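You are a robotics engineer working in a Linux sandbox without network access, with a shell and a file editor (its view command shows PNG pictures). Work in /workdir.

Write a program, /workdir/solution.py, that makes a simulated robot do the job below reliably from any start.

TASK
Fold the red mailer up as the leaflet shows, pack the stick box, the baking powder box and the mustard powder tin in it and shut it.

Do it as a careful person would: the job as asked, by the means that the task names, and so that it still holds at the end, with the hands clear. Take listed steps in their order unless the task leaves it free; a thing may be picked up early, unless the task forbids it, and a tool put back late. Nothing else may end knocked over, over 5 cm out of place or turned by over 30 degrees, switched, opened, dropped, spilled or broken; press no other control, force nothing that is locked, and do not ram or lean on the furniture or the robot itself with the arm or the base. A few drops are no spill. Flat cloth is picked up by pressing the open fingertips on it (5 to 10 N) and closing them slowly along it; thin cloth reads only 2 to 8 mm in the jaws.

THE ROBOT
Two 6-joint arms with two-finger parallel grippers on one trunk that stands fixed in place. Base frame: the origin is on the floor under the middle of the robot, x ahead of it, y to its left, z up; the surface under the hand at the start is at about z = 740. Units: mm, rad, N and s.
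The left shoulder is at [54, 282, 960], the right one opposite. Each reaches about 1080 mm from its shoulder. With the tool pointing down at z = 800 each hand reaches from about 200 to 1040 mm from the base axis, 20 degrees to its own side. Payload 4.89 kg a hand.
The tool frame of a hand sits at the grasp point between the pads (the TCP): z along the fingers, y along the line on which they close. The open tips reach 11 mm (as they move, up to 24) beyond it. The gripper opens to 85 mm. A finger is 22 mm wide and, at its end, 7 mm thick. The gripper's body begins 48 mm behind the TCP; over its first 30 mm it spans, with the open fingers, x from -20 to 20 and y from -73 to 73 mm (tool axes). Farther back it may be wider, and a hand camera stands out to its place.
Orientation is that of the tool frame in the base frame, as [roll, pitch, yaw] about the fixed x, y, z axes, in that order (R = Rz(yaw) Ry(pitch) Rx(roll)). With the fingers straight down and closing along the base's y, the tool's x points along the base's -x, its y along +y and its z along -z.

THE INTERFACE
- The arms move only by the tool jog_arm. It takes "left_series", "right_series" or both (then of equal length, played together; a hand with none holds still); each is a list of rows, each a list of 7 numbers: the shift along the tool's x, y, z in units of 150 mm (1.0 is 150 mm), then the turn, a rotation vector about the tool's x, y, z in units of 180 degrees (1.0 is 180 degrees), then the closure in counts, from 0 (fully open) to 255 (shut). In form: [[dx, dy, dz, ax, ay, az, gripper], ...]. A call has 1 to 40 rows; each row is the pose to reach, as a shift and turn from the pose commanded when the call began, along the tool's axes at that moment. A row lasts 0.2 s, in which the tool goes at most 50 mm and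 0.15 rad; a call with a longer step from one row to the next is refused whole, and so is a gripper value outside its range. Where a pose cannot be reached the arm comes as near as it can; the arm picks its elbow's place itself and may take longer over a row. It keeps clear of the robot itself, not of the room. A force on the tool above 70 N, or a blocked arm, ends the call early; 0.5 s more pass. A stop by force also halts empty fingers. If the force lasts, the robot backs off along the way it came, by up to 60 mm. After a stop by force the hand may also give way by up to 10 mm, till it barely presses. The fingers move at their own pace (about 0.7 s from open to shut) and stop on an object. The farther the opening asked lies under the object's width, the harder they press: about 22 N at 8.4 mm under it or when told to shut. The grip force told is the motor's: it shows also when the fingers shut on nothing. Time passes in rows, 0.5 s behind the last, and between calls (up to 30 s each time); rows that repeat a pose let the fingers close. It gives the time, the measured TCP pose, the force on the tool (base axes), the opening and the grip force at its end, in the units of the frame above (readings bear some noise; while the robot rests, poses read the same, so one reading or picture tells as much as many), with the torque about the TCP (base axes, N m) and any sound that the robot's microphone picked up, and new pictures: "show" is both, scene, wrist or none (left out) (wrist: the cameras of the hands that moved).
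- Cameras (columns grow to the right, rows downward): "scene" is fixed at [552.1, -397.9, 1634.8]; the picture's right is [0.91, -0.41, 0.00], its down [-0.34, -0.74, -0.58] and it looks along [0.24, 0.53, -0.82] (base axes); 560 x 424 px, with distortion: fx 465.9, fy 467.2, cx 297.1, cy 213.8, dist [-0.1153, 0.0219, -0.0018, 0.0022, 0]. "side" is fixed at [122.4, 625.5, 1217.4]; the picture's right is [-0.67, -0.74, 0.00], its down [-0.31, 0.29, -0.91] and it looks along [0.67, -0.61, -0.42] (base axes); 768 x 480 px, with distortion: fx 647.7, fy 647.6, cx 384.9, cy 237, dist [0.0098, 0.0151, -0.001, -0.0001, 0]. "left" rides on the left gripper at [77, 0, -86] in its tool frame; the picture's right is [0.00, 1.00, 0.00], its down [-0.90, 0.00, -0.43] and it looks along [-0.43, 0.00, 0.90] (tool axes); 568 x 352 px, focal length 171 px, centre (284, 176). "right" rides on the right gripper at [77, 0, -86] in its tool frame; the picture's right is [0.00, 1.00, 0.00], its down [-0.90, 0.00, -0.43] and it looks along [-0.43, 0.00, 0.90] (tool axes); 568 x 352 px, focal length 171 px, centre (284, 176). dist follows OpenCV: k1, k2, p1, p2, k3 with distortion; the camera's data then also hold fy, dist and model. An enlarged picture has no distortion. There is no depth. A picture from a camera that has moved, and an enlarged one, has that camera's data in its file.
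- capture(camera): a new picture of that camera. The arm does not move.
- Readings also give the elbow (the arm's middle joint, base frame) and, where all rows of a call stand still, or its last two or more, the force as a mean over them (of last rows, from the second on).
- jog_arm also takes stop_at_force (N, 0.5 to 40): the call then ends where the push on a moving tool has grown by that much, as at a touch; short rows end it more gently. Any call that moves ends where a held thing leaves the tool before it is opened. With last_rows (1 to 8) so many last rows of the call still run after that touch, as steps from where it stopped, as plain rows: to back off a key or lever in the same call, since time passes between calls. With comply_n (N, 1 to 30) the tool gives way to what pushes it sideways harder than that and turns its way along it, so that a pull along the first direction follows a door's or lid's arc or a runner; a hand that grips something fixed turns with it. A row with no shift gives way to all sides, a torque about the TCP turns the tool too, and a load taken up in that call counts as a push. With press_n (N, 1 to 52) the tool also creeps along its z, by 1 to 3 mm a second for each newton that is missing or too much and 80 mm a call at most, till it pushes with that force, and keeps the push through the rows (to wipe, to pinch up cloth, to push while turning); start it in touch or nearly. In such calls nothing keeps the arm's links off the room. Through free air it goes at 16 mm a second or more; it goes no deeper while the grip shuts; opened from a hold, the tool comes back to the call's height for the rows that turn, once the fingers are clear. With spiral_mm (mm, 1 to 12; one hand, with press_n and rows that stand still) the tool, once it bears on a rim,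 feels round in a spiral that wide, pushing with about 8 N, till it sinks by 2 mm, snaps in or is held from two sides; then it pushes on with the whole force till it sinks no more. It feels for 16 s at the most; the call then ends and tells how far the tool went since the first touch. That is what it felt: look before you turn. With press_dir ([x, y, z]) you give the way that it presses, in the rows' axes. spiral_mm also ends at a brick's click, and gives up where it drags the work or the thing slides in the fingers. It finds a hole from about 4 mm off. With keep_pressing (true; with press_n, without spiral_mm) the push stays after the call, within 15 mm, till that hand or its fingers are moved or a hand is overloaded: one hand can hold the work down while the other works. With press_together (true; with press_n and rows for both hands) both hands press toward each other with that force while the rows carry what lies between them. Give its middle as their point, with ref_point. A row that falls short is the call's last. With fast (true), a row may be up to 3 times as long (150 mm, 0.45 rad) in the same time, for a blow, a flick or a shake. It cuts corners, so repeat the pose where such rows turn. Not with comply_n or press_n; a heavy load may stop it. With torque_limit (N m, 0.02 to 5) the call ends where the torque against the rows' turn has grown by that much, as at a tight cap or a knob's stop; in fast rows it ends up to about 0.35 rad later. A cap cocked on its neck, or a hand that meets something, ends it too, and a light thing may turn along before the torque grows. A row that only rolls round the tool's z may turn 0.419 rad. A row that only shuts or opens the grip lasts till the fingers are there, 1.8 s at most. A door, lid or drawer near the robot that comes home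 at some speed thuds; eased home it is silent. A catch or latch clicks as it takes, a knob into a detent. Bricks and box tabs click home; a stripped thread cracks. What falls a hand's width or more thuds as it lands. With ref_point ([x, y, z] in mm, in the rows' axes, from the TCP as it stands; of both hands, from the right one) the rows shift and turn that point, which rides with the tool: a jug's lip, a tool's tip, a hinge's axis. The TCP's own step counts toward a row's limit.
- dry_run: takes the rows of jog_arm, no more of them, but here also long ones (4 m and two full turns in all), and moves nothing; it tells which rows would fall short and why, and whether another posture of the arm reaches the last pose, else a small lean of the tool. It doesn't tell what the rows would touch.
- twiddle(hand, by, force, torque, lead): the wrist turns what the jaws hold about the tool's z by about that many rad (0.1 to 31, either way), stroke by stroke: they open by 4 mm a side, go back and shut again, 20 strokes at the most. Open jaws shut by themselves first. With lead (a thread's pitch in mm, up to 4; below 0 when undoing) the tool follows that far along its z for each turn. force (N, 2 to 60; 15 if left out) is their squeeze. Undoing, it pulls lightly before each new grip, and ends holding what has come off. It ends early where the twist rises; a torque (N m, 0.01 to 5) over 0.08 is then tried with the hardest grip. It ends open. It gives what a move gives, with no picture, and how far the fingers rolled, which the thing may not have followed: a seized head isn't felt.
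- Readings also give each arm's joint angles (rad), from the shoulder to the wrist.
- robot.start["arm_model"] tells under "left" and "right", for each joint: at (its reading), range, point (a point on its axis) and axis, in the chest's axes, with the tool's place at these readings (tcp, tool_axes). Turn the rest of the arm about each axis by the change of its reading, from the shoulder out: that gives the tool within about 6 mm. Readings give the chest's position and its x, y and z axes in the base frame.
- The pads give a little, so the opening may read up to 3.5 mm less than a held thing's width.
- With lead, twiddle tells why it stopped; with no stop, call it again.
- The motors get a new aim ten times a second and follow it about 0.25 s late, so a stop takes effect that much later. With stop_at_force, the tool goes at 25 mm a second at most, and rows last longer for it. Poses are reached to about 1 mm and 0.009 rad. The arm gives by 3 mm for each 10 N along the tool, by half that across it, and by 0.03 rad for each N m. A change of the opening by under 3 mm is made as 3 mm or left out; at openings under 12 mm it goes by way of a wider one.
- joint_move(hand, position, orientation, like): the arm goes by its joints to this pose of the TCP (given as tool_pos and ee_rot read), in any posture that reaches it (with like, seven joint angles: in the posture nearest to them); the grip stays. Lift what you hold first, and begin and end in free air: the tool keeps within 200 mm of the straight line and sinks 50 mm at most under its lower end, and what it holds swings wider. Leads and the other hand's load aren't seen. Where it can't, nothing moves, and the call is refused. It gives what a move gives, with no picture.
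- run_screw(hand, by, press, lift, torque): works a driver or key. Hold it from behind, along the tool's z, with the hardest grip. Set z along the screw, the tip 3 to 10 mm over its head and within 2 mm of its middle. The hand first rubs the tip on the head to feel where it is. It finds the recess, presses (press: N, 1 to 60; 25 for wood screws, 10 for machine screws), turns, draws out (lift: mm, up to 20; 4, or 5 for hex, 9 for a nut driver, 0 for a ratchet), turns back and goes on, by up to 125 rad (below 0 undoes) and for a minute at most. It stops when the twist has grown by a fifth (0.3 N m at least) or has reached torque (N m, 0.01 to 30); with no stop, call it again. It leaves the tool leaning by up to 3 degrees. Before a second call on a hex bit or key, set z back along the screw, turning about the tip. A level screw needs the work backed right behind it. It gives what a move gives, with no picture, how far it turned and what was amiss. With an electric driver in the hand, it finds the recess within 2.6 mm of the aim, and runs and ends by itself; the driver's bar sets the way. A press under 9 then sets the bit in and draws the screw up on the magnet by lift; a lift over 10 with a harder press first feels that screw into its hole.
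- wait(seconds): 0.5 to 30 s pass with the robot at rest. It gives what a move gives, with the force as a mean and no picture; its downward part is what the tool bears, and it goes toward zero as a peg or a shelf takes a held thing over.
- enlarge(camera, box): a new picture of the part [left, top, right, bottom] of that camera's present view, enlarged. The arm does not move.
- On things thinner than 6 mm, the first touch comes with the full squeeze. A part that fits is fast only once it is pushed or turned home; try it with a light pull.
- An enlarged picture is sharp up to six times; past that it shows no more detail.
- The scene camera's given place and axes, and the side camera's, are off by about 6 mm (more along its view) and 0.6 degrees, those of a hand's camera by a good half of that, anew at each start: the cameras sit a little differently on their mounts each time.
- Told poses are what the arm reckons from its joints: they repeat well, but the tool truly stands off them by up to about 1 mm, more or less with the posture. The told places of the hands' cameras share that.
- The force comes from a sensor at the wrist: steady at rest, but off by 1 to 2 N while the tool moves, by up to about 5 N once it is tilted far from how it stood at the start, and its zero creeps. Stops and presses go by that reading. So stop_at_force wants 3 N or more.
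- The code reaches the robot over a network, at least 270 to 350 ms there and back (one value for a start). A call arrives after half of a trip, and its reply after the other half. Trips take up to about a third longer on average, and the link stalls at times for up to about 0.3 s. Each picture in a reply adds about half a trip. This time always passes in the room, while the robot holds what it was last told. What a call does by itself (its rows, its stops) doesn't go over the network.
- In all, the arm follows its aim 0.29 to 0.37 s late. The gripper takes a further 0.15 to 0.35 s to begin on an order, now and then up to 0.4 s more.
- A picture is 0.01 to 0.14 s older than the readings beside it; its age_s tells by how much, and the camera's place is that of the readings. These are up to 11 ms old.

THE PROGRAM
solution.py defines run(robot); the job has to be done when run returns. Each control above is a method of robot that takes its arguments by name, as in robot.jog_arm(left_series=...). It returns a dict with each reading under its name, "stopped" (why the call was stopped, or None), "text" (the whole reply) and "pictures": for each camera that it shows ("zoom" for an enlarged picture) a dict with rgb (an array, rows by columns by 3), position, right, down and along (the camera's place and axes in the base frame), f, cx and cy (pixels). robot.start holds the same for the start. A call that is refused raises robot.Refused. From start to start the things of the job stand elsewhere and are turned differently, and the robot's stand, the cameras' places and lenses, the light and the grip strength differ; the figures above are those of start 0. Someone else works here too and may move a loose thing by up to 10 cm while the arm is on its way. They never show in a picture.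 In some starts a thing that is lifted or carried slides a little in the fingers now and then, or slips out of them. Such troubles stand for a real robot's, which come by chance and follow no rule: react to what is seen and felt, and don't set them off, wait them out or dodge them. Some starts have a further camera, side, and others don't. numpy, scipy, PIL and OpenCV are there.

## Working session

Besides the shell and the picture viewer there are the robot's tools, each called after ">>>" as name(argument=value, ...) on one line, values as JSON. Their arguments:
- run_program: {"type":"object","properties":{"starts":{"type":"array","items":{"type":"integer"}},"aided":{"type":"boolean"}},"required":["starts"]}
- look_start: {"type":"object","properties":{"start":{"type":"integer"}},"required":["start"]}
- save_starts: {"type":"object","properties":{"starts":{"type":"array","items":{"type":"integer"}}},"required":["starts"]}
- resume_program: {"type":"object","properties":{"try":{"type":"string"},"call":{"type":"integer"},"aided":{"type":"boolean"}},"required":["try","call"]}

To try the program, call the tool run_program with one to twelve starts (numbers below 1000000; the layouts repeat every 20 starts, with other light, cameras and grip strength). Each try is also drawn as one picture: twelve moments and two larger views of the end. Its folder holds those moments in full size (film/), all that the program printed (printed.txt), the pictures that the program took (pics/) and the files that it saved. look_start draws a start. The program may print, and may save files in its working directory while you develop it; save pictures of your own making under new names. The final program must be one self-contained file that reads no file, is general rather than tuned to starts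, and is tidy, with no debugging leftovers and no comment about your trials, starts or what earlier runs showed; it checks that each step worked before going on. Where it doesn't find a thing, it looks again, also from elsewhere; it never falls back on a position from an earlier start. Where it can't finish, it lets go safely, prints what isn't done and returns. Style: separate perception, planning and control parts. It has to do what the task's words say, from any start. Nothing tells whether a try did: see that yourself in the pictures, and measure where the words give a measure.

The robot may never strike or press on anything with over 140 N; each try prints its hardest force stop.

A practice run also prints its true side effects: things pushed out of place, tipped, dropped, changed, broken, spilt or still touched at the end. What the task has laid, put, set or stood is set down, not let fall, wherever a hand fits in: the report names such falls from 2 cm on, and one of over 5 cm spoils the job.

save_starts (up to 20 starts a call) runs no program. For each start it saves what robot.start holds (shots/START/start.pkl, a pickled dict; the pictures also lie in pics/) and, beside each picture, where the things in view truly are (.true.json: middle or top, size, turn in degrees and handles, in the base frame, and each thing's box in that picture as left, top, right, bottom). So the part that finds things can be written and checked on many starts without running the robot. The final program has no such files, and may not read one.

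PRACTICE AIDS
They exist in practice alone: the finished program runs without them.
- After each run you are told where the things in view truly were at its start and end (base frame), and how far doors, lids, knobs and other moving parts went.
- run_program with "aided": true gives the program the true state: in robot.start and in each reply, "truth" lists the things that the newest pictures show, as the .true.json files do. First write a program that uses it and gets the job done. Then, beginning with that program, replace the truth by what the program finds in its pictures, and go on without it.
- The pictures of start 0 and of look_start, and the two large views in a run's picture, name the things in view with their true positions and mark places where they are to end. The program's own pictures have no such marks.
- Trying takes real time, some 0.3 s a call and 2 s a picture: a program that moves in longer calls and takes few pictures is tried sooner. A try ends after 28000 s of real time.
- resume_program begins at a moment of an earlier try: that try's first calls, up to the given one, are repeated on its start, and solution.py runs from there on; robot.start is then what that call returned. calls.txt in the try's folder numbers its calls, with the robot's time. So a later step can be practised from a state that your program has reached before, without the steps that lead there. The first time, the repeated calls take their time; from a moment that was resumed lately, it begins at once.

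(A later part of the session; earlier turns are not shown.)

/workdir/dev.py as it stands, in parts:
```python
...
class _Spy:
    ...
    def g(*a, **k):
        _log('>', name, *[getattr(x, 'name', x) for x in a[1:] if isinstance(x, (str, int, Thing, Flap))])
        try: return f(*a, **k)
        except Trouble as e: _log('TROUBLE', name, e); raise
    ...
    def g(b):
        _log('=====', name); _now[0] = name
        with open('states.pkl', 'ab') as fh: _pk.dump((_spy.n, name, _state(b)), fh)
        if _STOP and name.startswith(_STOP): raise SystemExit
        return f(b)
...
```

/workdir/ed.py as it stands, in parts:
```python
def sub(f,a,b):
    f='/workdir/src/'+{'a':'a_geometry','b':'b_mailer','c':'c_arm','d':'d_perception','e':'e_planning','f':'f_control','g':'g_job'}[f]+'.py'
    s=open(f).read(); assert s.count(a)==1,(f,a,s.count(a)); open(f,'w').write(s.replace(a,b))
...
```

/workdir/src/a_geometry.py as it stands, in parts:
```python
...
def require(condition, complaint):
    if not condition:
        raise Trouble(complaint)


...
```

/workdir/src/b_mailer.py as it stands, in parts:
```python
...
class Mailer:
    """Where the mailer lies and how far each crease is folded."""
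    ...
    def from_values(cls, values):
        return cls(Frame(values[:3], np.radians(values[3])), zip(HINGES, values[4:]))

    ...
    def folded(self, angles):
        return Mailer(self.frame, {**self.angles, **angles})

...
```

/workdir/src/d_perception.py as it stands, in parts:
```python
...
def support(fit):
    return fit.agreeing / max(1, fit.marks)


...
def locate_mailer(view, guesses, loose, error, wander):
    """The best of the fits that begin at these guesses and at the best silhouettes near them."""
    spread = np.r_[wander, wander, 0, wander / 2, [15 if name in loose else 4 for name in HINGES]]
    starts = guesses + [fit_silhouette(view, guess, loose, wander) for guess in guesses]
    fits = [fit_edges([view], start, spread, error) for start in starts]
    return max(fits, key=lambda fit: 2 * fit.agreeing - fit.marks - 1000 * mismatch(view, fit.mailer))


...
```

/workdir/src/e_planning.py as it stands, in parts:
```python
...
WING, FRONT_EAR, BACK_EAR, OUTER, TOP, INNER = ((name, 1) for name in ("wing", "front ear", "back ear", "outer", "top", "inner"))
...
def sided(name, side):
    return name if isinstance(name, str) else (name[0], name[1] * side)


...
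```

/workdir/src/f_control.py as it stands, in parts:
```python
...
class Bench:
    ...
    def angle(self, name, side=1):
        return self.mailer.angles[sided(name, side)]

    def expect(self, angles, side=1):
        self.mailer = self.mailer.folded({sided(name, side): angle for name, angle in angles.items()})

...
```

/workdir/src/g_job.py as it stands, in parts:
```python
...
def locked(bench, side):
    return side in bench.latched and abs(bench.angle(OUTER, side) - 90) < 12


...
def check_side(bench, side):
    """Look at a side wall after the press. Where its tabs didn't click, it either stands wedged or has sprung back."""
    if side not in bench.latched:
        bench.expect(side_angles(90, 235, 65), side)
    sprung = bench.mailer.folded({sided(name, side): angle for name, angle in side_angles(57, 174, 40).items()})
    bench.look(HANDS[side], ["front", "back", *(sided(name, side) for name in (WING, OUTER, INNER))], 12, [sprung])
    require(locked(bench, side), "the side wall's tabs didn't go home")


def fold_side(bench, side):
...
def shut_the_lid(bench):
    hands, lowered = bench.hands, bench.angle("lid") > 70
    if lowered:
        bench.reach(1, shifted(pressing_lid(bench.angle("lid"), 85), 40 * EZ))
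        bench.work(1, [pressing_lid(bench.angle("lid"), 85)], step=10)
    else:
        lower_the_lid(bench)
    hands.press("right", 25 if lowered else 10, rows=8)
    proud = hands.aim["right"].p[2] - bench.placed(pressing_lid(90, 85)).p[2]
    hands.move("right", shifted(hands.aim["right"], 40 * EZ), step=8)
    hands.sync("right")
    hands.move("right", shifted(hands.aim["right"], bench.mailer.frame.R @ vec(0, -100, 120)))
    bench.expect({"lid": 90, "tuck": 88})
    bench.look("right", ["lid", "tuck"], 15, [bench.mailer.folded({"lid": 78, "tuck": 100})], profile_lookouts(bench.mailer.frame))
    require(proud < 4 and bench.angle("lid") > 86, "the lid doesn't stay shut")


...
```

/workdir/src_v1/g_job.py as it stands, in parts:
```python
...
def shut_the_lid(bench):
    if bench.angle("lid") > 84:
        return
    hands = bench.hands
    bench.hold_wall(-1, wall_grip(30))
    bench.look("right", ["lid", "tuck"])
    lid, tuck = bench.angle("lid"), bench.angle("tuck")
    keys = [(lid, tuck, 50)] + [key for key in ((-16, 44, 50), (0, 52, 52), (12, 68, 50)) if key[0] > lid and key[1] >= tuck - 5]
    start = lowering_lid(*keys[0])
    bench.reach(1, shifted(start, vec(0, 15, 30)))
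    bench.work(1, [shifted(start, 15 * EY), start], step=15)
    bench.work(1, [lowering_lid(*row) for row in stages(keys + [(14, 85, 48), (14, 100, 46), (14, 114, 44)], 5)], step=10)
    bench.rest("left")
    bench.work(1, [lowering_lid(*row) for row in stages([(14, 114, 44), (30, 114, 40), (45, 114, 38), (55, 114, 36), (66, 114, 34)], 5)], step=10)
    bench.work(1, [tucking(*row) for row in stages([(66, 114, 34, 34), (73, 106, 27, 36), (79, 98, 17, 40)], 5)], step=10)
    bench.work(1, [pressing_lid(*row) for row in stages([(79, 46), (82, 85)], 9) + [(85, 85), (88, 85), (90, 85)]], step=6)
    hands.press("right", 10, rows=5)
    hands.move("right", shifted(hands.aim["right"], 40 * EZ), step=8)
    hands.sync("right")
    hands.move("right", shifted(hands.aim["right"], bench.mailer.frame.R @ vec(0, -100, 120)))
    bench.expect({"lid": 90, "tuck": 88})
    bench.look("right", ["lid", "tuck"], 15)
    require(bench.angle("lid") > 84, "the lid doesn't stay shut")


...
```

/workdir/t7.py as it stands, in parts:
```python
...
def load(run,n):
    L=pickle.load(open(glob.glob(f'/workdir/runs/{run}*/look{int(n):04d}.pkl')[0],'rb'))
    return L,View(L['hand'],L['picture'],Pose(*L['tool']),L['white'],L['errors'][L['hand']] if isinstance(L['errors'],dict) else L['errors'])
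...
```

```bash
cd /workdir; cat src/d_perception.py
```

```text
# ======================================================================================
# Perception
# ======================================================================================

def sample(image, pixels):
    flat = (pixels.reshape(-1, pixels.shape[-2], 2) - 0.5).astype(np.float32)
    return cv2.remap(image, flat, None, cv2.INTER_LINEAR).reshape(pixels.shape[:-1] + image.shape[2:])


class View:
    """A picture from a hand's camera, with the table as white."""

    def __init__(self, hand, picture, tool, white, error):
        self.hand, self.picture, self.tool = hand, picture, tool
        self.f, self.centre = picture["f"], vec(picture["cx"], picture["cy"])
        self.size = vec(*picture["rgb"].shape[1::-1])
        self.colour = cv2.GaussianBlur(picture["rgb"].astype(np.float32) / np.float32(white), (0, 0), 0.7)
        r, g, b = self.colour.transpose(2, 0, 1)
        self.redness = r - g
        self.red = ((r - g) > 0.25 * (r + g) + 0.02) & ((r - b) > 0.2 * (r + b)) & (g - b < 0.4 * (r - g))
        black = (self.colour.max(2) < 0.36) & (np.ptp(self.colour, axis=2) < 0.07)
        self.hidden = cv2.dilate(cv2.morphologyEx(np.uint8(black), cv2.MORPH_OPEN, np.ones((7, 7))), np.ones((7, 7))) > 0
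        self.correct(error)

    def correct(self, error):
        """Take in the mounting error of the camera: a shift (mm) and a turn (degrees) along the tool's axes."""
        self.position = self.picture["position"] + self.tool.R @ error[:3]
        self.axes = np.array([self.picture[k] for k in ("right", "down", "along")]) @ rot(self.tool.R @ np.radians(error[3:])).T

    def hide(self, balls):
        """Leave out what these balls cover."""
        pixels, depth = self.project(balls[:, :3])
        cover = np.uint8(self.hidden)
        for pixel, radius in zip(pixels[depth > 60], (self.f * balls[:, 3] / depth)[depth > 60]):
            cv2.circle(cover, tuple(int(v) for v in pixel), int(radius), 1, -1)
        self.hidden = cover > 0

    def project(self, points):
        seen = (points - self.position) @ self.axes.T
        depth = np.maximum(seen[..., 2], 10)
        return self.centre + self.f * seen[..., :2] / depth[..., None], depth

    def rays(self, pixels):
        return np.c_[(pixels - self.centre) / self.f, np.ones(len(pixels))] @ self.axes

    def inside(self, pixels, margin=1):
        return ((pixels > margin) & (pixels < self.size - margin)).all(-1)


def match_edges(view, mailer, search):
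    """Marks on the model's visible borders of red, each with its normal in the picture and where the picture has it."""
    points = mailer.place(SOLID.mark_owners, SOLID.marks)
    pixels, depth = view.project(points)
    along = view.project(mailer.place(SOLID.mark_owners, SOLID.marks + SOLID.tangents))[0] - pixels
    normal = along[:, ::-1] * (1, -1) / (np.linalg.norm(along, axis=1, keepdims=True) + 1e-9)
    marks = np.flatnonzero(view.inside(pixels, 4) & (depth > 30))
    (near_a, red_a), (near_b, red_b) = (mailer.cast(view.position, view.rays(pixels[marks] + d * normal[marks])) for d in (0.1, -0.1))
    normal[marks[red_b]] *= -1  # from here on it points into the red
    marks = marks[(red_a != red_b) & (np.abs(np.minimum(near_a, near_b) - depth[marks]) < 2)]
    for distance in (1.5, -1.5):
        marks = marks[mailer.cast(view.position, view.rays(pixels[marks] + distance * normal[marks]))[1] == (distance > 0)]
    marks = marks[~view.hidden[tuple(pixels[marks].astype(int).T[::-1])]]
    pixels, normal = pixels[marks], normal[marks]
    if not len(marks):
        return marks, normal, pixels, np.zeros(0, bool)
    offsets = np.arange(-search - 2, search + 2.1, 0.5)
    line = pixels[:, None] + offsets[:, None] * normal[:, None]
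    profile = np.mean([sample(view.redness, line + d * normal[:, None, ::-1] * (1, -1)) for d in (-1.5, 0, 1.5)], axis=0)
    rise = profile[:, 6:] - profile[:, :-6]
    rows = np.arange(len(marks))
    best = 1 + (rise * np.exp(-0.5 * (offsets[3:-3] / (search + 1)) ** 2))[:, 1:-1].argmax(1)
    before, peak, after = (rise[rows, best + k] for k in (-1, 0, 1))
    fraction = np.clip((after - before) / (2 * (2 * peak - before - after) + 1e-9), -1, 1)
    found = pixels + (offsets[best + 3] + 0.5 * fraction)[:, None] * normal
    good = (peak >= np.maximum(before, after)) & (peak > np.maximum(0.03, 0.3 * profile[rows, best + 6]))
    good &= view.inside(found, 3) & (sample(np.float32(view.red), (found + 2 * normal)[None])[0] > 0.5)
    return marks, normal, found, good


Fit = namedtuple("Fit", "mailer error agreeing marks")  # the last two: how many marks the pictures bear out, of how many


def fit_edges(views, start, spread, error, error_spread=(0,) * 6, searches=(10, 6, 4, 2.5, 2.5)):
    """Adjust the mailer, and if it has a spread the camera's error, till its edges lie on those in one camera's pictures."""
    centre, spread = np.r_[start.values(), error], np.r_[spread, error_spread]
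    values, free = centre.copy(), np.flatnonzero(spread)

    def apply(values):
        for view in views:
            view.correct(values[-6:])
        return Mailer.from_values(values[:-6])

    def misses(values):
        mailer = apply(values)
        return np.concatenate([((view.project(mailer.place(SOLID.mark_owners[marks], SOLID.marks[marks]))[0] - found) * normal).sum(1)
                               for view, (marks, normal, found, _) in zip(views, matches)])

    for search in searches:
        mailer = apply(values)
        matches = [match_edges(view, mailer, search) for view in views]
        good, miss = np.concatenate([match[3] for match in matches]), misses(values)
        slopes = np.array([(misses(values + 0.01 * np.eye(len(values))[i]) - miss) / 0.01 for i in free]).T
        change = np.zeros(len(free))
        for _ in range(6):
            weights = 0.25 * good / (1 + ((miss + slopes @ change) / (0.35 * search)) ** 2) ** 2
            information = slopes.T @ (slopes * weights[:, None]) + np.diag(spread[free] ** -2.0)
            change = -np.linalg.solve(information, slopes.T @ (weights * miss) + (values - centre)[free] / spread[free] ** 2)
        values[free] += change
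    return Fit(apply(values), values[-6:], np.sum(good & (np.abs(miss + slopes @ change) < 1.5)), len(good))


def support(fit):
    return fit.agreeing / max(1, fit.marks)


def climb(score, values, steps, rounds=5):
    """Step along one value after another while the score rises, in ever smaller steps."""
    best = score(values)
    for size in 0.5 ** np.arange(rounds):
        for _ in range(12):
            before = best
            for i, sign in product(np.flatnonzero(steps), (1, -1)):
                trial = values + sign * size * steps * (np.arange(len(steps)) == i)
                result = score(trial)
                if result > best:
                    values, best = trial, result
            if best == before:
                break
    return values


def draw(shape, outlines):
    canvas = np.zeros(shape, np.uint8)
    for outline in outlines:
        cv2.fillConvexPoly(canvas, np.int32(np.clip(outline - 0.5, -2000, 2000) * 16), 1, shift=4)
    return canvas > 0


def silhouette(view, mailer, shrink=1):
    pixels = view.project(mailer.corners())[0] / shrink
    return draw(tuple(view.size[::-1].astype(int) // shrink), np.split(pixels, SOLID.splits))


def outline_in(view, points):
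    return cv2.convexHull(np.float32(view.project(points)[0]))[:, 0]


def mismatch(view, mailer):
    """The share of the model's silhouette that the picture belies, or that is missing from it. Packed things don't count."""
    model = silhouette(view, mailer)
    labels = cv2.connectedComponents(np.uint8(view.red))[1]
    seen = np.isin(labels, np.unique(labels[model & view.red]))
    seen |= model & draw(model.shape, [outline_in(view, mailer.frame.point(list(product(*zip(*PACKING_SPACE)))))])
    wrong = cv2.morphologyEx(np.uint8((seen != model) & ~view.hidden), cv2.MORPH_OPEN, np.ones((5, 5)))
    return wrong.sum() / max(1, (model & ~view.hidden).sum())


def fit_silhouette(view, prior, loose, wander):
    """A rough fit of the mailer's place and of the loose creases to the red in a picture."""
    weights = np.float32(np.where(view.red, 1, -0.7) * ~view.hidden)
    weights = cv2.resize(weights, tuple(view.size.astype(int) // 2), interpolation=cv2.INTER_AREA)
    centre, is_loose = prior.values(), np.array([name in loose for name in HINGES])
    cost = np.r_[np.full(4, 20 / wander), is_loose * 1.0]

    def score(values):
        return weights[silhouette(view, Mailer.from_values(values), 2)].sum() - cost @ np.abs(values - centre)

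    place = np.r_[wander / 2, wander / 2, 0, wander / 5, np.zeros(len(HINGES))]
    values = climb(score, centre, place, 3)
    for i in 4 + np.flatnonzero(is_loose):
        values = max((np.where(np.arange(len(values)) == i, angle, values) for angle in [values[i], *range(-40, 125, 8)]), key=score)
    return Mailer.from_values(climb(score, values, place / 2 + np.r_[np.zeros(4), 8 * is_loose]))


def locate_mailer(view, guesses, loose, error, wander):
    """The best of the fits that begin at these guesses and at the best silhouettes near them."""
    spread = np.r_[wander, wander, 0, wander / 2, [15 if name in loose else 4 for name in HINGES]]
    starts = guesses + [fit_silhouette(view, guess, loose, wander) for guess in guesses]
    fits = [fit_edges([view], start, spread, error) for start in starts]
    return max(fits, key=lambda fit: 2 * fit.agreeing - fit.marks - 1000 * mismatch(view, fit.mailer))


def table_white(picture, level):
    """The colour of the bare table in a picture that shows it."""
    view = View(None, picture, Pose(np.zeros(3), np.eye(3)), np.ones(3), np.zeros(6))
    pixels = view.project(np.array(list(product(range(450, 950, 10), range(-450, 450, 10), [level]))))[0]
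    colours = sample(view.colour, pixels[view.inside(pixels)][None])[0]
    bright = colours[colours.min(1) >= np.percentile(colours.min(1), 50)]
    unclipped = bright[bright.max(1) <= max(245, np.percentile(bright.max(1), 10))]
    return unit(np.median(unclipped, axis=0)) * np.linalg.norm(np.median(bright, axis=0))


def patches(view, thing, pale):
    """The pixels of each patch of a thing's colour; with `pale` also where a glare has bleached it."""
    hue, saturation, value = cv2.split(cv2.cvtColor(view.colour, cv2.COLOR_RGB2HSV))
    coloured = (hue > thing.hues[0] - 6 * pale) & (hue < thing.hues[1] + 6 * pale)
    coloured &= (saturation > thing.saturation * (0.45 if pale else 1)) & (value * saturation > 0.05) & ~view.hidden
    count, labels = cv2.connectedComponents(cv2.dilate(np.uint8(coloured), np.ones((5, 5))))
    sizes = np.bincount(labels[coloured], minlength=count)
    return [np.argwhere((labels == label) & coloured)[:, ::-1] for label in np.flatnonzero(sizes >= 25)]


def find_thing(view, thing, level, near=True):
    """Fits of a thing, lying at this level, to the patches of its colour: (overlap, frame), the best first."""
    found, shape = [], view.hidden.shape
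    for pixels in patches(view, thing, False) + (patches(view, thing, True) if near else []):
        hull = cv2.convexHull(np.int32(pixels))[:, 0] + 0.5
        rays = view.rays(hull)
        if rays[:, 2].max() > -0.1:
            continue
        flat = view.position + rays * (level + THING_HEIGHT - view.position[2]) / rays[:, 2:]
        middle, sizes, turn = cv2.minAreaRect(np.float32(flat[:, :2]))
        if not 0.35 < sizes[0] * sizes[1] / (thing.length * thing.width) < 3:
            continue
        patch = draw(shape, [hull])
        known = patch | ~view.hidden

        def overlap(values):
            outline = outline_in(view, thing_corners(thing, Frame(values[:3], np.radians(values[3]))))
            model = draw(shape, [outline]) & known
            return (model & patch).sum() / max((model | patch).sum(), 0.7 * cv2.contourArea(outline))

        values = climb(overlap, vec(*middle, level, turn + 90 * (sizes[1] > sizes[0])), vec(4, 4, 0, 4))
        filled = min(1, len(pixels) / (0.4 * patch.sum()))
        found.append((filled * overlap(values), Frame(values[:3], np.radians(values[3]))))
    return sorted(found, key=lambda fit: -fit[0])


def candidates(views, thing, table):
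    """Places on the table where these views show a thing, those with the most and the best fits first."""
    fits = [fit for view in views for fit in find_thing(view, thing, table.level, near=False) if table.holds(fit[1].origin)]
    places = []
    while fits:
        groups = [[fit for fit in fits if np.linalg.norm(fit[1].origin - frame.origin) < 35] for _, frame in fits]
        group = max(groups, key=lambda group: sum(overlap ** 3 for overlap, _ in group))
        places.append(max(group, key=lambda fit: fit[0])[1])
        fits = [fit for fit in fits if fit not in group]
    return places


class Table:
    """A map of the table top, drawn from pictures taken high above it."""

    CELL, ORIGIN, SHAPE = 4.0, vec(100, -800), (300, 400)

    def __init__(self, views, level):
        self.level = level
        cells = np.indices(self.SHAPE).transpose(1, 2, 0)
        points = np.dstack([self.ORIGIN + self.CELL * (cells + 0.5), np.full(self.SHAPE, level)])
        seen, red, bare = np.zeros((3, *self.SHAPE))
        for view in views:
            pixels = view.project(points)[0]
            shown = view.inside(pixels) & (sample(np.float32(view.hidden), pixels) == 0)
            colour = sample(view.colour, pixels)
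            seen += shown
            red += shown * sample(np.float32(view.red), pixels)
            bare += shown & (colour.min(2) > 0.5) & (np.ptp(colour, axis=2) < 0.16 * colour.max(2))
        self.seen, self.red, self.bare = seen > 0, red > 0.5 * seen, bare > 0.4 * seen
        top = cv2.morphologyEx(np.uint8(self.bare | self.red), cv2.MORPH_CLOSE, np.ones((3, 3)))
        count, labels, sizes, _ = cv2.connectedComponentsWithStats(cv2.morphologyEx(top, cv2.MORPH_OPEN, np.ones((9, 9))))
        require(count > 1, "the table isn't to be seen")
        top = labels == 1 + sizes[1:, cv2.CC_STAT_AREA].argmax()
        xs, ys = points[:, 0, 0], points[0, :, 1]
        self.front = np.median(xs[top.argmax(0)[top.any(0)]])
        near = top[(xs > self.front + 40) & (xs < self.front + 400)]
        self.right, self.left = np.median(ys[near.argmax(1)]), np.median(ys[::-1][near[:, ::-1].argmax(1)])
        self.back = np.median(xs[::-1][top[::-1].argmax(0)[top.any(0)]])

    def holds(self, points, margin=0):
        return bool(np.all((points[..., :2] > (self.front + margin, self.right + margin))
                           & (points[..., :2] < (self.back - margin, self.left - margin))))

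    def cells(self, points):
        return (points[..., :2] - self.ORIGIN) / self.CELL

    def find_blank(self):
        """The flat blank that covers the most red and the least else, and what share of it is red."""
        weights, best = np.float32(np.where(self.red, 1, -1) * self.seen), (-np.inf, None)
        for yaw in np.radians(np.arange(0, 360, 4)):
            corners = Mailer(Frame(np.zeros(3), yaw)).corners()[:, 1::-1] / self.CELL + 80.5
            template = np.float32(draw((161, 161), np.split(corners, SOLID.splits)))
            scores = cv2.filter2D(weights, -1, template, borderType=cv2.BORDER_CONSTANT) / template.sum()
            if scores.max() > best[0]:
                cell = np.unravel_index(scores.argmax(), self.SHAPE)
                best = scores.max(), Mailer(Frame((*(self.ORIGIN + self.CELL * np.add(cell, 0.5)), self.level), yaw))
        return best

    def find_leaflet(self, mailer):
        """End the usable top in front of the leaflet, which shows by its red drawings."""
        blank = np.uint8(draw(self.SHAPE, np.split(self.cells(mailer.corners())[:, ::-1], SOLID.splits)))
        drawings = cv2.erode(np.uint8(self.red), np.ones((3, 3))) > cv2.dilate(blank, np.ones((11, 11)))
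        places = self.ORIGIN + self.CELL * np.argwhere(drawings)
        places = places[(places[:, 0] > self.front + 300) & (places[:, 1] > self.right + 50) & (places[:, 1] < self.left - 50)]
        self.back = min([self.back, *(places[:, 0] - 50)])
```

```bash
cd /workdir; cat lk.py; cat t7.py; grep -n "profile_lookouts" -A12 src/e_planning.py | head -40; python3 lk.py 088_start55:436
```

```text
import pickle,sys
from PIL import Image
import numpy as np
ims=[]
for a in sys.argv[1:]:
    r,n=a.split(':'); d=pickle.load(open(f'runs/{r}/look{int(n):04d}.pkl','rb')); ims.append(Image.fromarray(d['picture']['rgb']))
w,h=ims[0].size; print(w,h)
c=2; W=Image.new('RGB',(w*c,h*((len(ims)+c-1)//c)))
for j,i in enumerate(ims): W.paste(i.resize((w,h)),((j%c)*w,(j//c)*h))
W.save('/tmp/v.png')
import sys,pickle,glob
src=''.join(open(f).read() for f in sorted(glob.glob('/workdir/src/[a-g]_*.py'))); exec(src)
def load(run,n):
    L=pickle.load(open(glob.glob(f'/workdir/runs/{run}*/look{int(n):04d}.pkl')[0],'rb'))
    return L,View(L['hand'],L['picture'],Pose(*L['tool']),L['white'],L['errors'][L['hand']] if isinstance(L['errors'],dict) else L['errors'])
def state(run,n):
    f=open(glob.glob(f'/workdir/runs/{run}*/states.pkl')[0],'rb')
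    while True:
        k,name,S=pickle.load(f)
        if k==n: return S
np.set_printoptions(precision=1,suppress=True,linewidth=200)
import json
from PIL import Image
def pic(path):
    J=json.load(open(path[:-4]+'.json')); P={k:(np.array(v) if isinstance(v,list) else v) for k,v in J.items()}; P['rgb']=np.array(Image.open(path).convert('RGB'))
    A=np.array([P[k] for k in ('right','down','along')]); R=A.T@CAMERA_AXES
    return P,Pose(P['position']-R@CAMERA_PLACE,R)
42:def profile_lookouts(frame):
43-    """Poses low on the right, from which a lid that is ajar shows against the table."""
44-    return [frame.pose(gaze(vec(0, -10, 50), leaning(lean, towards, FRONT), 310)) for lean, towards in ((62, -10), (55, -25), (50, 0))]
45-
46-
47-def thing_lookouts(arm, place):
48-    home = np.degrees(np.arctan2(*(arm.foot - place)[1::-1]))
49-    return [gaze(place, leaning(lean, home + towards, heading(home + camera)), 240)
50-            for lean, towards, camera in ((0, 0, 0), (30, 0, 0), (30, 60, 60), (30, -60, -60), (20, 0, 90), (20, 0, -90), (45, 0, 0))]
51-
52-
53-def calibration_poses(arm, table, frame):
54-    """Looks at the blank with the hand leaning and turned in many ways, and from near and far."""
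568 352
```

View /tmp/v.png

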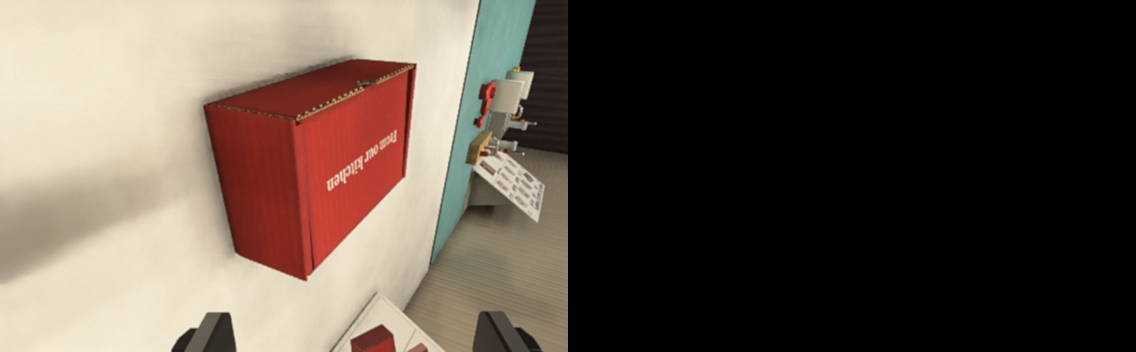

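```bash
cd /workdir; grep -n "WALLS_UP" src/*; grep -n "def side_angles" -A6 src/*; cat > t13.py <<'E'
from t7 import *
import re
for d in sorted(glob.glob('/workdir/runs/08[478]*')):
    fs=sorted(glob.glob(d+'/look*.pkl'))
    if not fs: continue
    n=int(fs[-1][-8:-4]); L,v=load(d.split('/')[-1],n)
    if 'tuck' not in L['loose'] or Mailer.from_values(L['prior'][0]).angles['lid']<80: continue
    out=[]
    for fix in (0,1):
        G=[Mailer.from_values(p) for p in L['prior']]
        if fix: G=[g.folded({sided(k,s):90 for k in (OUTER,TOP,INNER) for s in (1,-1)}) for g in G]
        fit=locate_mailer(v,G,L['loose'],L['errors'],L['wander']); a=fit.mailer.angles
        out.append(f"lid {a['lid']:.1f} tuck {a['tuck']:.0f} sup {support(fit):.2f} tR {a[sided(TOP,1)]:.0f} tL {a[sided(TOP,-1)]:.0f}")
    print(d[-11:],' | '.join(out))
E
python3 t13.py
```

```text
src/e_planning.py:7:WALLS_UP = {name: 90 for name in ("front", "back", FRONT_EAR, BACK_EAR, OUTER, TOP, INNER)}
src/e_planning.py:260:    return touching(WING, {**WALLS_UP, "lid": lid, WING: angle}, (137, 185), leaning(50, towards, heading(towards - 90)))
src/e_planning.py:278:    angles = {**WALLS_UP, "lid": lid, "tuck": tuck}
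src/e_planning.py:284:    angles = {**WALLS_UP, "lid": lid, "tuck": tuck}
src/e_planning.py:300:    return fingertips_at(on_panel("tuck", {**WALLS_UP, "lid": lid, "tuck": tuck}, 62, TUCK_Y + 24, 24), leaning(58, -12, FRONT))
src/e_planning.py:305:    angles = {**WALLS_UP, "lid": lid, "tuck": tuck}
src/e_planning.py:313:    return fingertips_at(on_panel("lid", {**WALLS_UP, "lid": lid}, 0, TUCK_Y - 40, 0) - np.cross(EX, R[:, 2]) * width / 2, R, width)
src/g_job.py:281:            bench.expect(WALLS_UP, side)
src/e_planning.py:221:def side_angles(outer, total, top):
src/e_planning.py-222-    """The side's three creases, from the outer wall's angle and the inner wall's angle to the table."""
src/e_planning.py-223-    return {OUTER: outer, TOP: top, INNER: total - outer - top}
src/e_planning.py-224-
src/e_planning.py-225-
src/e_planning.py-226-def inner_wall_grip(outer, total, radius=64, width=0):
src/e_planning.py-227-    angles = side_angles(outer, total, 6)
084_start21 lid 87.8 tuck 100 sup 0.79 tR 41 tL 45 | lid 91.0 tuck 88 sup 0.82 tR 90 tL 90
084_start25 lid 90.8 tuck 88 sup 0.89 tR 90 tL 90 | lid 90.8 tuck 88 sup 0.88 tR 90 tL 90
084_start26 lid 87.7 tuck 88 sup 0.80 tR 90 tL 42 | lid 88.7 tuck 100 sup 0.82 tR 90 tL 90
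084_start27 lid 91.3 tuck 88 sup 0.87 tR 90 tL 89 | lid 91.3 tuck 88 sup 0.89 tR 90 tL 90
084_start28 lid 90.5 tuck 88 sup 0.87 tR 90 tL 90 | lid 90.5 tuck 88 sup 0.88 tR 90 tL 90
084_start32 lid 91.2 tuck 88 sup 0.82 tR 91 tL 42 | lid 91.2 tuck 88 sup 0.83 tR 90 tL 90
087_start42 lid 90.6 tuck 88 sup 0.84 tR 91 tL 43 | lid 90.6 tuck 88 sup 0.85 tR 90 tL 90
087_start49 lid 90.7 tuck 88 sup 0.83 tR 91 tL 90 | lid 90.8 tuck 88 sup 0.85 tR 90 tL 90
087_start50 lid 90.1 tuck 100 sup 0.80 tR 91 tL 90 | lid 90.4 tuck 87 sup 0.78 tR 90 tL 90
087_start51 lid 90.3 tuck 88 sup 0.85 tR 90 tL 43 | lid 90.3 tuck 88 sup 0.87 tR 90 tL 90
087_start53 lid 90.9 tuck 88 sup 0.83 tR 90 tL 90 | lid 90.9 tuck 88 sup 0.81 tR 90 tL 90
087_start54 lid 90.9 tuck 88 sup 0.87 tR 90 tL 90 | lid 85.9 tuck 100 sup 0.87 tR 90 tL 90
088_start43 lid 86.1 tuck 100 sup 0.84 tR 91 tL 90 | lid 89.8 tuck 88 sup 0.90 tR 90 tL 90
088_start44 lid 85.6 tuck 98 sup 0.83 tR 90 tL 42 | lid 91.0 tuck 88 sup 0.83 tR 90 tL 90
088_start55 lid 85.7 tuck 100 sup 0.81 tR 90 tL 41 | lid 85.5 tuck 101 sup 0.82 tR 90 tL 90
088_start56 lid 90.8 tuck 88 sup 0.84 tR 41 tL 90 | lid 85.6 tuck 100 sup 0.85 tR 90 tL 90
088_start57 lid 90.8 tuck 88 sup 0.81 tR 91 tL 90 | lid 90.8 tuck 88 sup 0.81 tR 90 tL 90
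088_start58 lid 89.3 tuck 100 sup 0.88 tR 91 tL 90 | lid 90.8 tuck 88 sup 0.86 tR 90 tL 90
088_start59 lid 90.8 tuck 88 sup 0.83 tR 90 tL 90 | lid 90.6 tuck 88 sup 0.83 tR 90 tL 90
```

```bash
cd /workdir; cat > e_.py <<'E'
from ed import *
sub('g','''    require(locked(bench, side), "the side wall's tabs didn't go home")
''','''    require(locked(bench, side), "the side wall's tabs didn't go home")
    bench.expect({TOP: 90, INNER: 90}, side)
''')
sub('g','bench.angle("lid") > 86, "the lid','bench.angle("lid") > 84, "the lid')
E
python3 e_.py; cat ed.py; grep -n '> 84\|TOP: 90' src/g_job.py; cat src/a_geometry.py src/b_mailer.py src/c_arm.py
```

```text
def sub(f,a,b):
    f='/workdir/src/'+{'a':'a_geometry','b':'b_mailer','c':'c_arm','d':'d_perception','e':'e_planning','f':'f_control','g':'g_job'}[f]+'.py'
    s=open(f).read(); assert s.count(a)==1,(f,a,s.count(a)); open(f,'w').write(s.replace(a,b))
def between(f,a,b,new):
    f='/workdir/src/'+{'a':'a_geometry','b':'b_mailer','c':'c_arm','d':'d_perception','e':'e_planning','f':'f_control','g':'g_job'}[f]+'.py'
    s=open(f).read(); assert s.count(a)==1,(f,a,s.count(a)); i=s.index(a); j=s.index(b,i+1) if b else len(s); open(f,'w').write(s[:i]+new+s[j:])
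301:    bench.expect({TOP: 90, INNER: 90}, side)
498:    require(proud < 4 and bench.angle("lid") > 84, "the lid doesn't stay shut")
"""Fold the red mailer, pack the three things into it and shut it.

Parts: geometry, models (mailer, things, arms), perception, planning, control, and the job itself.
Lengths are in mm and forces in N; hinge and lean angles are in degrees.
"""
from collections import namedtuple
from functools import partial
from itertools import product

import cv2
import numpy as np
from scipy.spatial.transform import Rotation


class Trouble(Exception):
    """A step didn't work."""


def require(condition, complaint):
    if not condition:
        raise Trouble(complaint)


# ======================================================================================
# Geometry
# ======================================================================================

Pose = namedtuple("Pose", "p R width", defaults=[None])  # TCP, tool axes, opening (None: as it is)
EX, EY, EZ = np.eye(3)
FRONT = -EY


def vec(*values):
    return np.array(values, float)


def unit(v):
    return np.asarray(v, float) / np.linalg.norm(v)


def rot(vector):
    return Rotation.from_rotvec(vector).as_matrix()


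def rotvec(R):
    return Rotation.from_matrix(R).as_rotvec()


def wrap(angle):
    return (angle + np.pi) % (2 * np.pi) - np.pi


def heading(degrees):
    return vec(np.cos(np.radians(degrees)), np.sin(np.radians(degrees)), 0)


def axes(z, x):
    """Tool axes with the fingers along z and the camera as nearly towards x as can be."""
    z = unit(z)
    x = unit(x - z * np.dot(x, z))
    return np.c_[x, np.cross(z, x), z]


def leaning(lean, towards, camera):
    """Tool axes for fingers that point down while the wrist leans towards a heading."""
    return axes(-np.sin(np.radians(lean)) * heading(towards) - np.cos(np.radians(lean)) * EZ, camera)


def shifted(pose, by, width=None):
    return Pose(pose.p + by, pose.R, pose.width if width is None else width)


def withdrawn(pose, by, width=None):
    return shifted(pose, -by * pose.R[:, 2], width)


def mirrored(pose, side):
    """A pose planned for the mailer's right side (+1), as it is needed on the given side."""
    flip = vec(side, 1, 1)
    return Pose(pose.p * flip, flip[:, None] * pose.R * vec(1, side, 1), pose.width)


def stages(keys, parts):
    """Rows that lead through the given key rows, each leg cut into so many parts."""
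    keys = np.array(keys, float)
    return [a + (b - a) * k / parts for a, b in zip(keys, keys[1:]) for k in range(1, parts + 1)]


class Frame:
    """An upright frame on the table."""

    def __init__(self, origin, yaw):
        self.origin, self.yaw = np.array(origin, float), float(wrap(yaw))
        self.R = rot(EZ * yaw)

    def point(self, p):
        return self.origin + np.asarray(p, float) @ self.R.T

    def local(self, p):
        return (np.asarray(p, float) - self.origin) @ self.R

    def pose(self, pose):
        return Pose(self.point(pose.p), self.R @ pose.R, pose.width)


# ======================================================================================
# Model of the mailer and of the things
# ======================================================================================
# The mailer's frame lies on the table under the middle of its base: Y to the lid, X to the right.
# Points of a panel are given where they lie on the flat blank.

TABLE_LEVEL, CARD, WALL_HEIGHT = 740.0, 3.0, 70.0
WALL_Y, FRONT_END, LID_Y, TUCK_Y = 56.5, -123.5, 123.5, 233.0
EAR_X, WING_X, WING_END = 95.0, 87.0, 145.5
OUTER_X, TOP_X, INNER_X, INNER_END = 98.3, 165.3, 172.1, 237.3
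PACKING_SPACE = (-86, -50, -5), (86, 60, 32)  # what lies between these corners is clear of the wings and the tuck flap

Panel = namedtuple("Panel", "parent hinge outward pieces")  # pieces: convex outlines


def both_halves(*half):
    return list(half) + [(-x, y) for x, y in reversed(half)]


def strip(x0, x1, y0, y1):
    return [(x0, y0), (x1, y0), (x1, y1), (x0, y1)]


def build_panels():
    ear = [(EAR_X, 60), (144, 60), (147.5, 63.5), (147.5, 106), (122, 120), (EAR_X, 121.5)]
    wing = [(WING_X, 126), (104, 130.5), (118, 140), (133, 156), (WING_END, 173), (WING_END, 207), (WING_X, 227)]
    front_half = [(10, FRONT_END), (EAR_X, FRONT_END), (EAR_X, -WALL_Y), (10, -WALL_Y)]
    panels = {
        "base": Panel(None, None, None, [strip(-89.8, 89.8, -WALL_Y, WALL_Y)]),
        "front": Panel("base", (0, -WALL_Y), -EY, [front_half, [(-x, y) for x, y in front_half], strip(-10, 10, -114, -WALL_Y)]),
        "back": Panel("base", (0, WALL_Y), EY, [strip(-EAR_X, EAR_X, WALL_Y, LID_Y)]),
        "lid": Panel("back", (0, LID_Y), EY, [strip(-WING_X, WING_X, LID_Y, TUCK_Y)]),
        "tuck": Panel("lid", (0, TUCK_Y), EY, [both_halves((83, TUCK_Y), (83, 274), (80, 284), (73, 291.5), (62, 295))])}
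    for side in (1, -1):
        def add(name, parent, x, outline):
            panels[name, side] = Panel(parent, (side * x, 0), side * EX, [[(side * u, v) for u, v in outline]])
        add("wing", "lid", WING_X, wing)
        add("front ear", "front", EAR_X, [(x, -y) for x, y in ear])
        add("back ear", "back", EAR_X, ear)
        add("outer", "base", OUTER_X, strip(OUTER_X, TOP_X, -58, 58))
        add("top", ("outer", side), TOP_X, strip(TOP_X, INNER_X, -54, 54))
        add("inner", ("top", side), INNER_X, [(INNER_X, -54), (INNER_END, -51), (INNER_END, 51), (INNER_X, 54)])
        panels["base"].pieces.extend(strip(side * 89.8, side * OUTER_X, *span) for span in ((-WALL_Y, -42), (-19, 19), (42, WALL_Y)))
        panels["base"].pieces.append(strip(side * 94.3, side * OUTER_X, -42, 42))
    return panels


PANELS = build_panels()
HINGES = list(PANELS)[1:]


def placements(angles):
    """For each panel the turn and shift that take its points from the flat blank to the folded one."""
    placed = {"base": (np.eye(3), np.zeros(3))}
    for name in HINGES:
        panel = PANELS[name]
        R, t = placed[panel.parent]
        hinge, a = vec(*panel.hinge, CARD / 2), np.radians(angles.get(name, 0))
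        tilt = np.outer(EZ, panel.outward) - np.outer(panel.outward, EZ)
        fold = np.eye(3) + np.sin(a) * tilt + (1 - np.cos(a)) * tilt @ tilt
        placed[name] = R @ fold, R @ (hinge - fold @ hinge) + t
    return placed


def on_panel(name, angles, *point):
    R, t = placements(angles)[name]
    return R @ point + t


def panel_axes(name, angles):
    return placements(angles)[name][0]


class Solid:
    """The card as convex slabs, with points along their edges."""

    def __init__(self, spacing=5.0, sides=16):
        self.outlines, owners, planes, cuts, marks = [], [], [], [], []
        for index, (name, panel) in enumerate(PANELS.items()):
            folds = [p for key, p in PANELS.items() if p.parent and name in (key, p.parent)]
            for piece in panel.pieces:
                corners = np.c_[piece, np.zeros(len(piece))]
                faces, cut = [(0, 0, 1, CARD), (0, 0, -1, 0)], [False, False]
                for a, b in zip(corners, np.roll(corners, -1, 0)):
                    normal = unit(np.cross(b - a, EZ))
                    normal *= np.sign(normal @ (a - corners.mean(0)))
                    faces.append((*normal, normal @ a))
                    cut.append(not any(np.abs((np.array([a, b]) - (*f.hinge, 0)) @ f.outward).max() < 0.1 for f in folds))
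                    count = max(1, int(np.linalg.norm(b - a) / spacing))
                    marks += [(index, *(a + (b - a) * (k + 0.5) / count + z * EZ), *unit(b - a)) for k in range(count) for z in (0, CARD)]
                planes.append(faces + faces[:1] * (sides - len(faces)))
                cuts.append(cut + cut[:1] * (sides - len(cut)))
                owners.append(index)
                self.outlines.append(corners + CARD / 2 * EZ)
        self.owners, self.planes, self.cuts = np.array(owners), np.array(planes), np.array(cuts)
        marks = np.array(marks)
        self.mark_owners, self.marks, self.tangents = marks[:, 0].astype(int), marks[:, 1:4], marks[:, 4:]
        self.corners = np.vstack(self.outlines)
        self.corner_owners = np.repeat(self.owners, [len(outline) for outline in self.outlines])
        self.splits = np.cumsum([len(outline) for outline in self.outlines])[:-1]


SOLID = Solid()


class Mailer:
    """Where the mailer lies and how far each crease is folded."""

    def __init__(self, frame, angles=()):
        self.frame, self.angles = frame, {**dict.fromkeys(HINGES, 0.0), **dict(angles)}
        placed = placements(self.angles).values()
        self.turns = frame.R @ np.array([R for R, _ in placed])
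        self.shifts = frame.point([t for _, t in placed])

    @classmethod
    def from_values(cls, values):
        return cls(Frame(values[:3], np.radians(values[3])), zip(HINGES, values[4:]))

    def values(self):
        return vec(*self.frame.origin, np.degrees(self.frame.yaw), *self.angles.values())

    def folded(self, angles):
        return Mailer(self.frame, {**self.angles, **angles})

    def place(self, owners, points):
        return np.einsum("nij,nj->ni", self.turns[owners], points) + self.shifts[owners]

    def corners(self):
        return self.place(SOLID.corner_owners, SOLID.corners)

    def distance(self, points):
        """How far these points are from the card, at least."""
        local = np.einsum("pji,pnj->pni", self.turns[SOLID.owners], points - self.shifts[SOLID.owners, None])
        return (local @ SOLID.planes[..., :3].transpose(0, 2, 1) - SOLID.planes[:, None, :, 3]).max(2).min(0)

    def cast(self, origin, rays):
        """For each ray how far along it meets the card, and whether it meets a red face there rather than a cut edge."""
        depth, red = np.full(len(rays), np.inf), np.zeros(len(rays), bool)
        for owner, planes, cuts in zip(SOLID.owners, SOLID.planes, SOLID.cuts):
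            normals = planes[:, :3] @ self.turns[owner].T
            slope = rays @ normals.T + 1e-12
            t = (planes[:, 3] - normals @ (origin - self.shifts[owner])) / slope
            entries = np.where(slope < 0, t, -np.inf)
            entry = entries.max(1)
            hit = (entry > 0) & (entry < np.where(slope > 0, t, np.inf).min(1)) & (entry < depth)
            depth[hit], red[hit] = entry[hit], ~cuts[entries[hit].argmax(1)]
        return depth, red


Thing = namedtuple("Thing", "name length width hues saturation")
THING_HEIGHT = 18.0
STICK_BOX = Thing("stick box", 120, 36, (205, 240), 0.2)
POWDER_BOX = Thing("baking powder box", 75, 48, (105, 160), 0.16)
TIN = Thing("mustard powder tin", 51, 51, (36, 66), 0.28)
THINGS = STICK_BOX, POWDER_BOX, TIN


def thing_outline(thing):
    if thing is TIN:
        return np.array([heading(a) * thing.width / 2 for a in range(0, 360, 15)])
    return np.c_[strip(-thing.length / 2, thing.length / 2, -thing.width / 2, thing.width / 2), np.zeros(4)]


def thing_corners(thing, frame):
    outline = thing_outline(thing)
    return frame.point(np.r_[outline, outline + THING_HEIGHT * EZ])


def thing_distance(thing, frame, points):
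    outside = np.abs(frame.local(points) - THING_HEIGHT / 2 * EZ) - vec(thing.length, thing.width, THING_HEIGHT) / 2
    return np.linalg.norm(np.maximum(outside, 0), axis=-1)


# ======================================================================================
# Model of the arms and grippers
# ======================================================================================

HANDS = {1: "right", -1: "left"}  # by the side of the mailer that each works on, with the lid away from the robot
MAX_OPENING = 85.0
CAMERA_PLACE = vec(77, 0, -86)  # in the tool frame
CAMERA_AXES = np.array([EY, unit([-0.9, 0, -0.43]), unit([-0.43, 0, 0.9])])  # its right, down and along
BEAM_EDGE = 170, 800  # x and z of the upper front edge of the beam that the arms stand on
BODY_BALLS = [(0, 38, -55, 28), (0, -38, -55, 28), (0, 0, -80, 40), (80, 0, -97, 34), (-45, 0, -152, 28)]


def other(hand):
    return "left" if hand == "right" else "right"


def tip_reach(width):
    """How far the fingertips stand beyond the TCP at this opening."""
    return np.sqrt(57.5 ** 2 - (width / 2 - 5.5) ** 2) - 33


def tip_corners(width):
    """The corners of both fingertips, from the middle between them, in tool axes."""
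    return np.array([(x, side * (width / 2 + y), z) for x in (-11, 11) for side in (1, -1)
                     for y, z in ((0, 0), (4.5, 0), (7, -6))])


def gripper_balls(pose):
    """Balls (x, y, z, radius) that cover the fingers, the gripper's body and its camera."""
    width = pose.width or 0
    fingers = [(0, side * (width / 2 + y), tip_reach(width) - z, radius) for side in (1, -1) for y, z, radius in ((2, 9, 12), (9, 36, 17))]
    balls = np.array(fingers + BODY_BALLS, float)
    return np.c_[pose.p + balls[:, :3] @ pose.R.T, balls[:, 3]]


class Arm:
    """A six-joint arm with three parallel joints, with the elbow up."""

    def __init__(self, model, chest):
        point = np.array(model["point"]) + chest
        self.foot = point[0]
        self.inward = -np.sign(self.foot[1])
        across = unit(model["axis"][1]) * self.inward
        self.offsets = (point[[1, 3, 5]] - self.foot) @ across
        flat = point - np.outer((point - self.foot) @ across, across)
        self.upper, self.fore = np.linalg.norm(flat[3] - flat[1]), np.linalg.norm(flat[4] - flat[3])
        self.wrist = np.linalg.norm(point[6] - point[5] - unit(model["axis"][6]) * ((point[6] - point[5]) @ unit(model["axis"][6])))
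        self.hand = (np.array(model["tcp"]) + chest - point[5]) @ unit(model["tool_axes"][2])
        self.max_spin = model["range"][6][1]

    def wrist_axes(self, p, z):
        """The wrist's centre, the parallel joints' axis and the fifth joint's axis."""
        centre = p - self.hand * z
        d = centre - self.foot
        swing = np.arctan2(d[1], d[0]) - self.inward * np.arcsin(min(1, self.offsets[2] / np.hypot(d[0], d[1])))
        across = vec(-np.sin(swing), np.cos(swing), 0)
        return centre, across, unit(np.cross(z, across))

    def spin(self, pose):
        """The angle of the last joint."""
        fifth = self.wrist_axes(pose.p, pose.R[:, 2])[2]
        return np.arctan2(fifth @ pose.R[:, 1], -fifth @ pose.R[:, 0])

    def with_spin(self, p, z, spin):
        return axes(z, -self.wrist_axes(p, z)[2]) @ rot(EZ * spin)

    def margin(self, pose):
        """Roughly by how many mm the pose lies inside what the arm can do; below zero it can't."""
        centre, across, fifth = self.wrist_axes(pose.p, pose.R[:, 2])
        joint = centre - self.wrist * fifth
        span = np.linalg.norm(joint - self.foot - self.inward * self.offsets[2] * across)
        wrist = np.array([centre, joint, joint + self.inward * (self.offsets[1] - self.offsets[2]) * across])
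        to_beam = np.linalg.norm(np.maximum(wrist[:, ::2] - BEAM_EDGE, 0), axis=1).min() - 62
        to_shoulder = np.linalg.norm((wrist - self.foot)[:, :2], axis=1).min() - 170
        return min(self.upper + self.fore - 8 - span, span - 200, to_beam, to_shoulder,
                   300 * (self.max_spin - 0.1 - abs(self.spin(pose))), 300 * (0.95 - abs(across @ pose.R[:, 2])))

    def balls(self, pose):
        """Balls that cover the arm and its gripper."""
        centre, across, fifth = self.wrist_axes(pose.p, pose.R[:, 2])
        shoulder, forearm, wrist = (self.inward * offset * across for offset in self.offsets)
        reach = centre - self.wrist * fifth - wrist - self.foot
        span = np.linalg.norm(reach)
        along = (span ** 2 + self.upper ** 2 - self.fore ** 2) / (2 * span)
        elbow = self.foot + (along * reach + np.sqrt(max(self.upper ** 2 - along ** 2, 0)) * np.cross(reach, across)) / span
        links = [(self.foot + shoulder, elbow + shoulder, 60), (elbow + forearm, self.foot + reach + forearm, 46),
                 (self.foot + reach + forearm, self.foot + reach + wrist, 46),
                 (self.foot + reach + wrist - 15 * fifth, centre, 44), (centre - 15 * pose.R[:, 2], pose.p - 110 * pose.R[:, 2], 42)]
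        arm = [np.c_[np.linspace(a, b, 8), np.full(8, radius)] for a, b, radius in links]
        return np.vstack(arm + [gripper_balls(pose)])


def gap(balls, others):
    return (np.linalg.norm(balls[:, None, :3] - others[:, :3], axis=-1) - balls[:, None, 3] - others[:, 3]).min()
```

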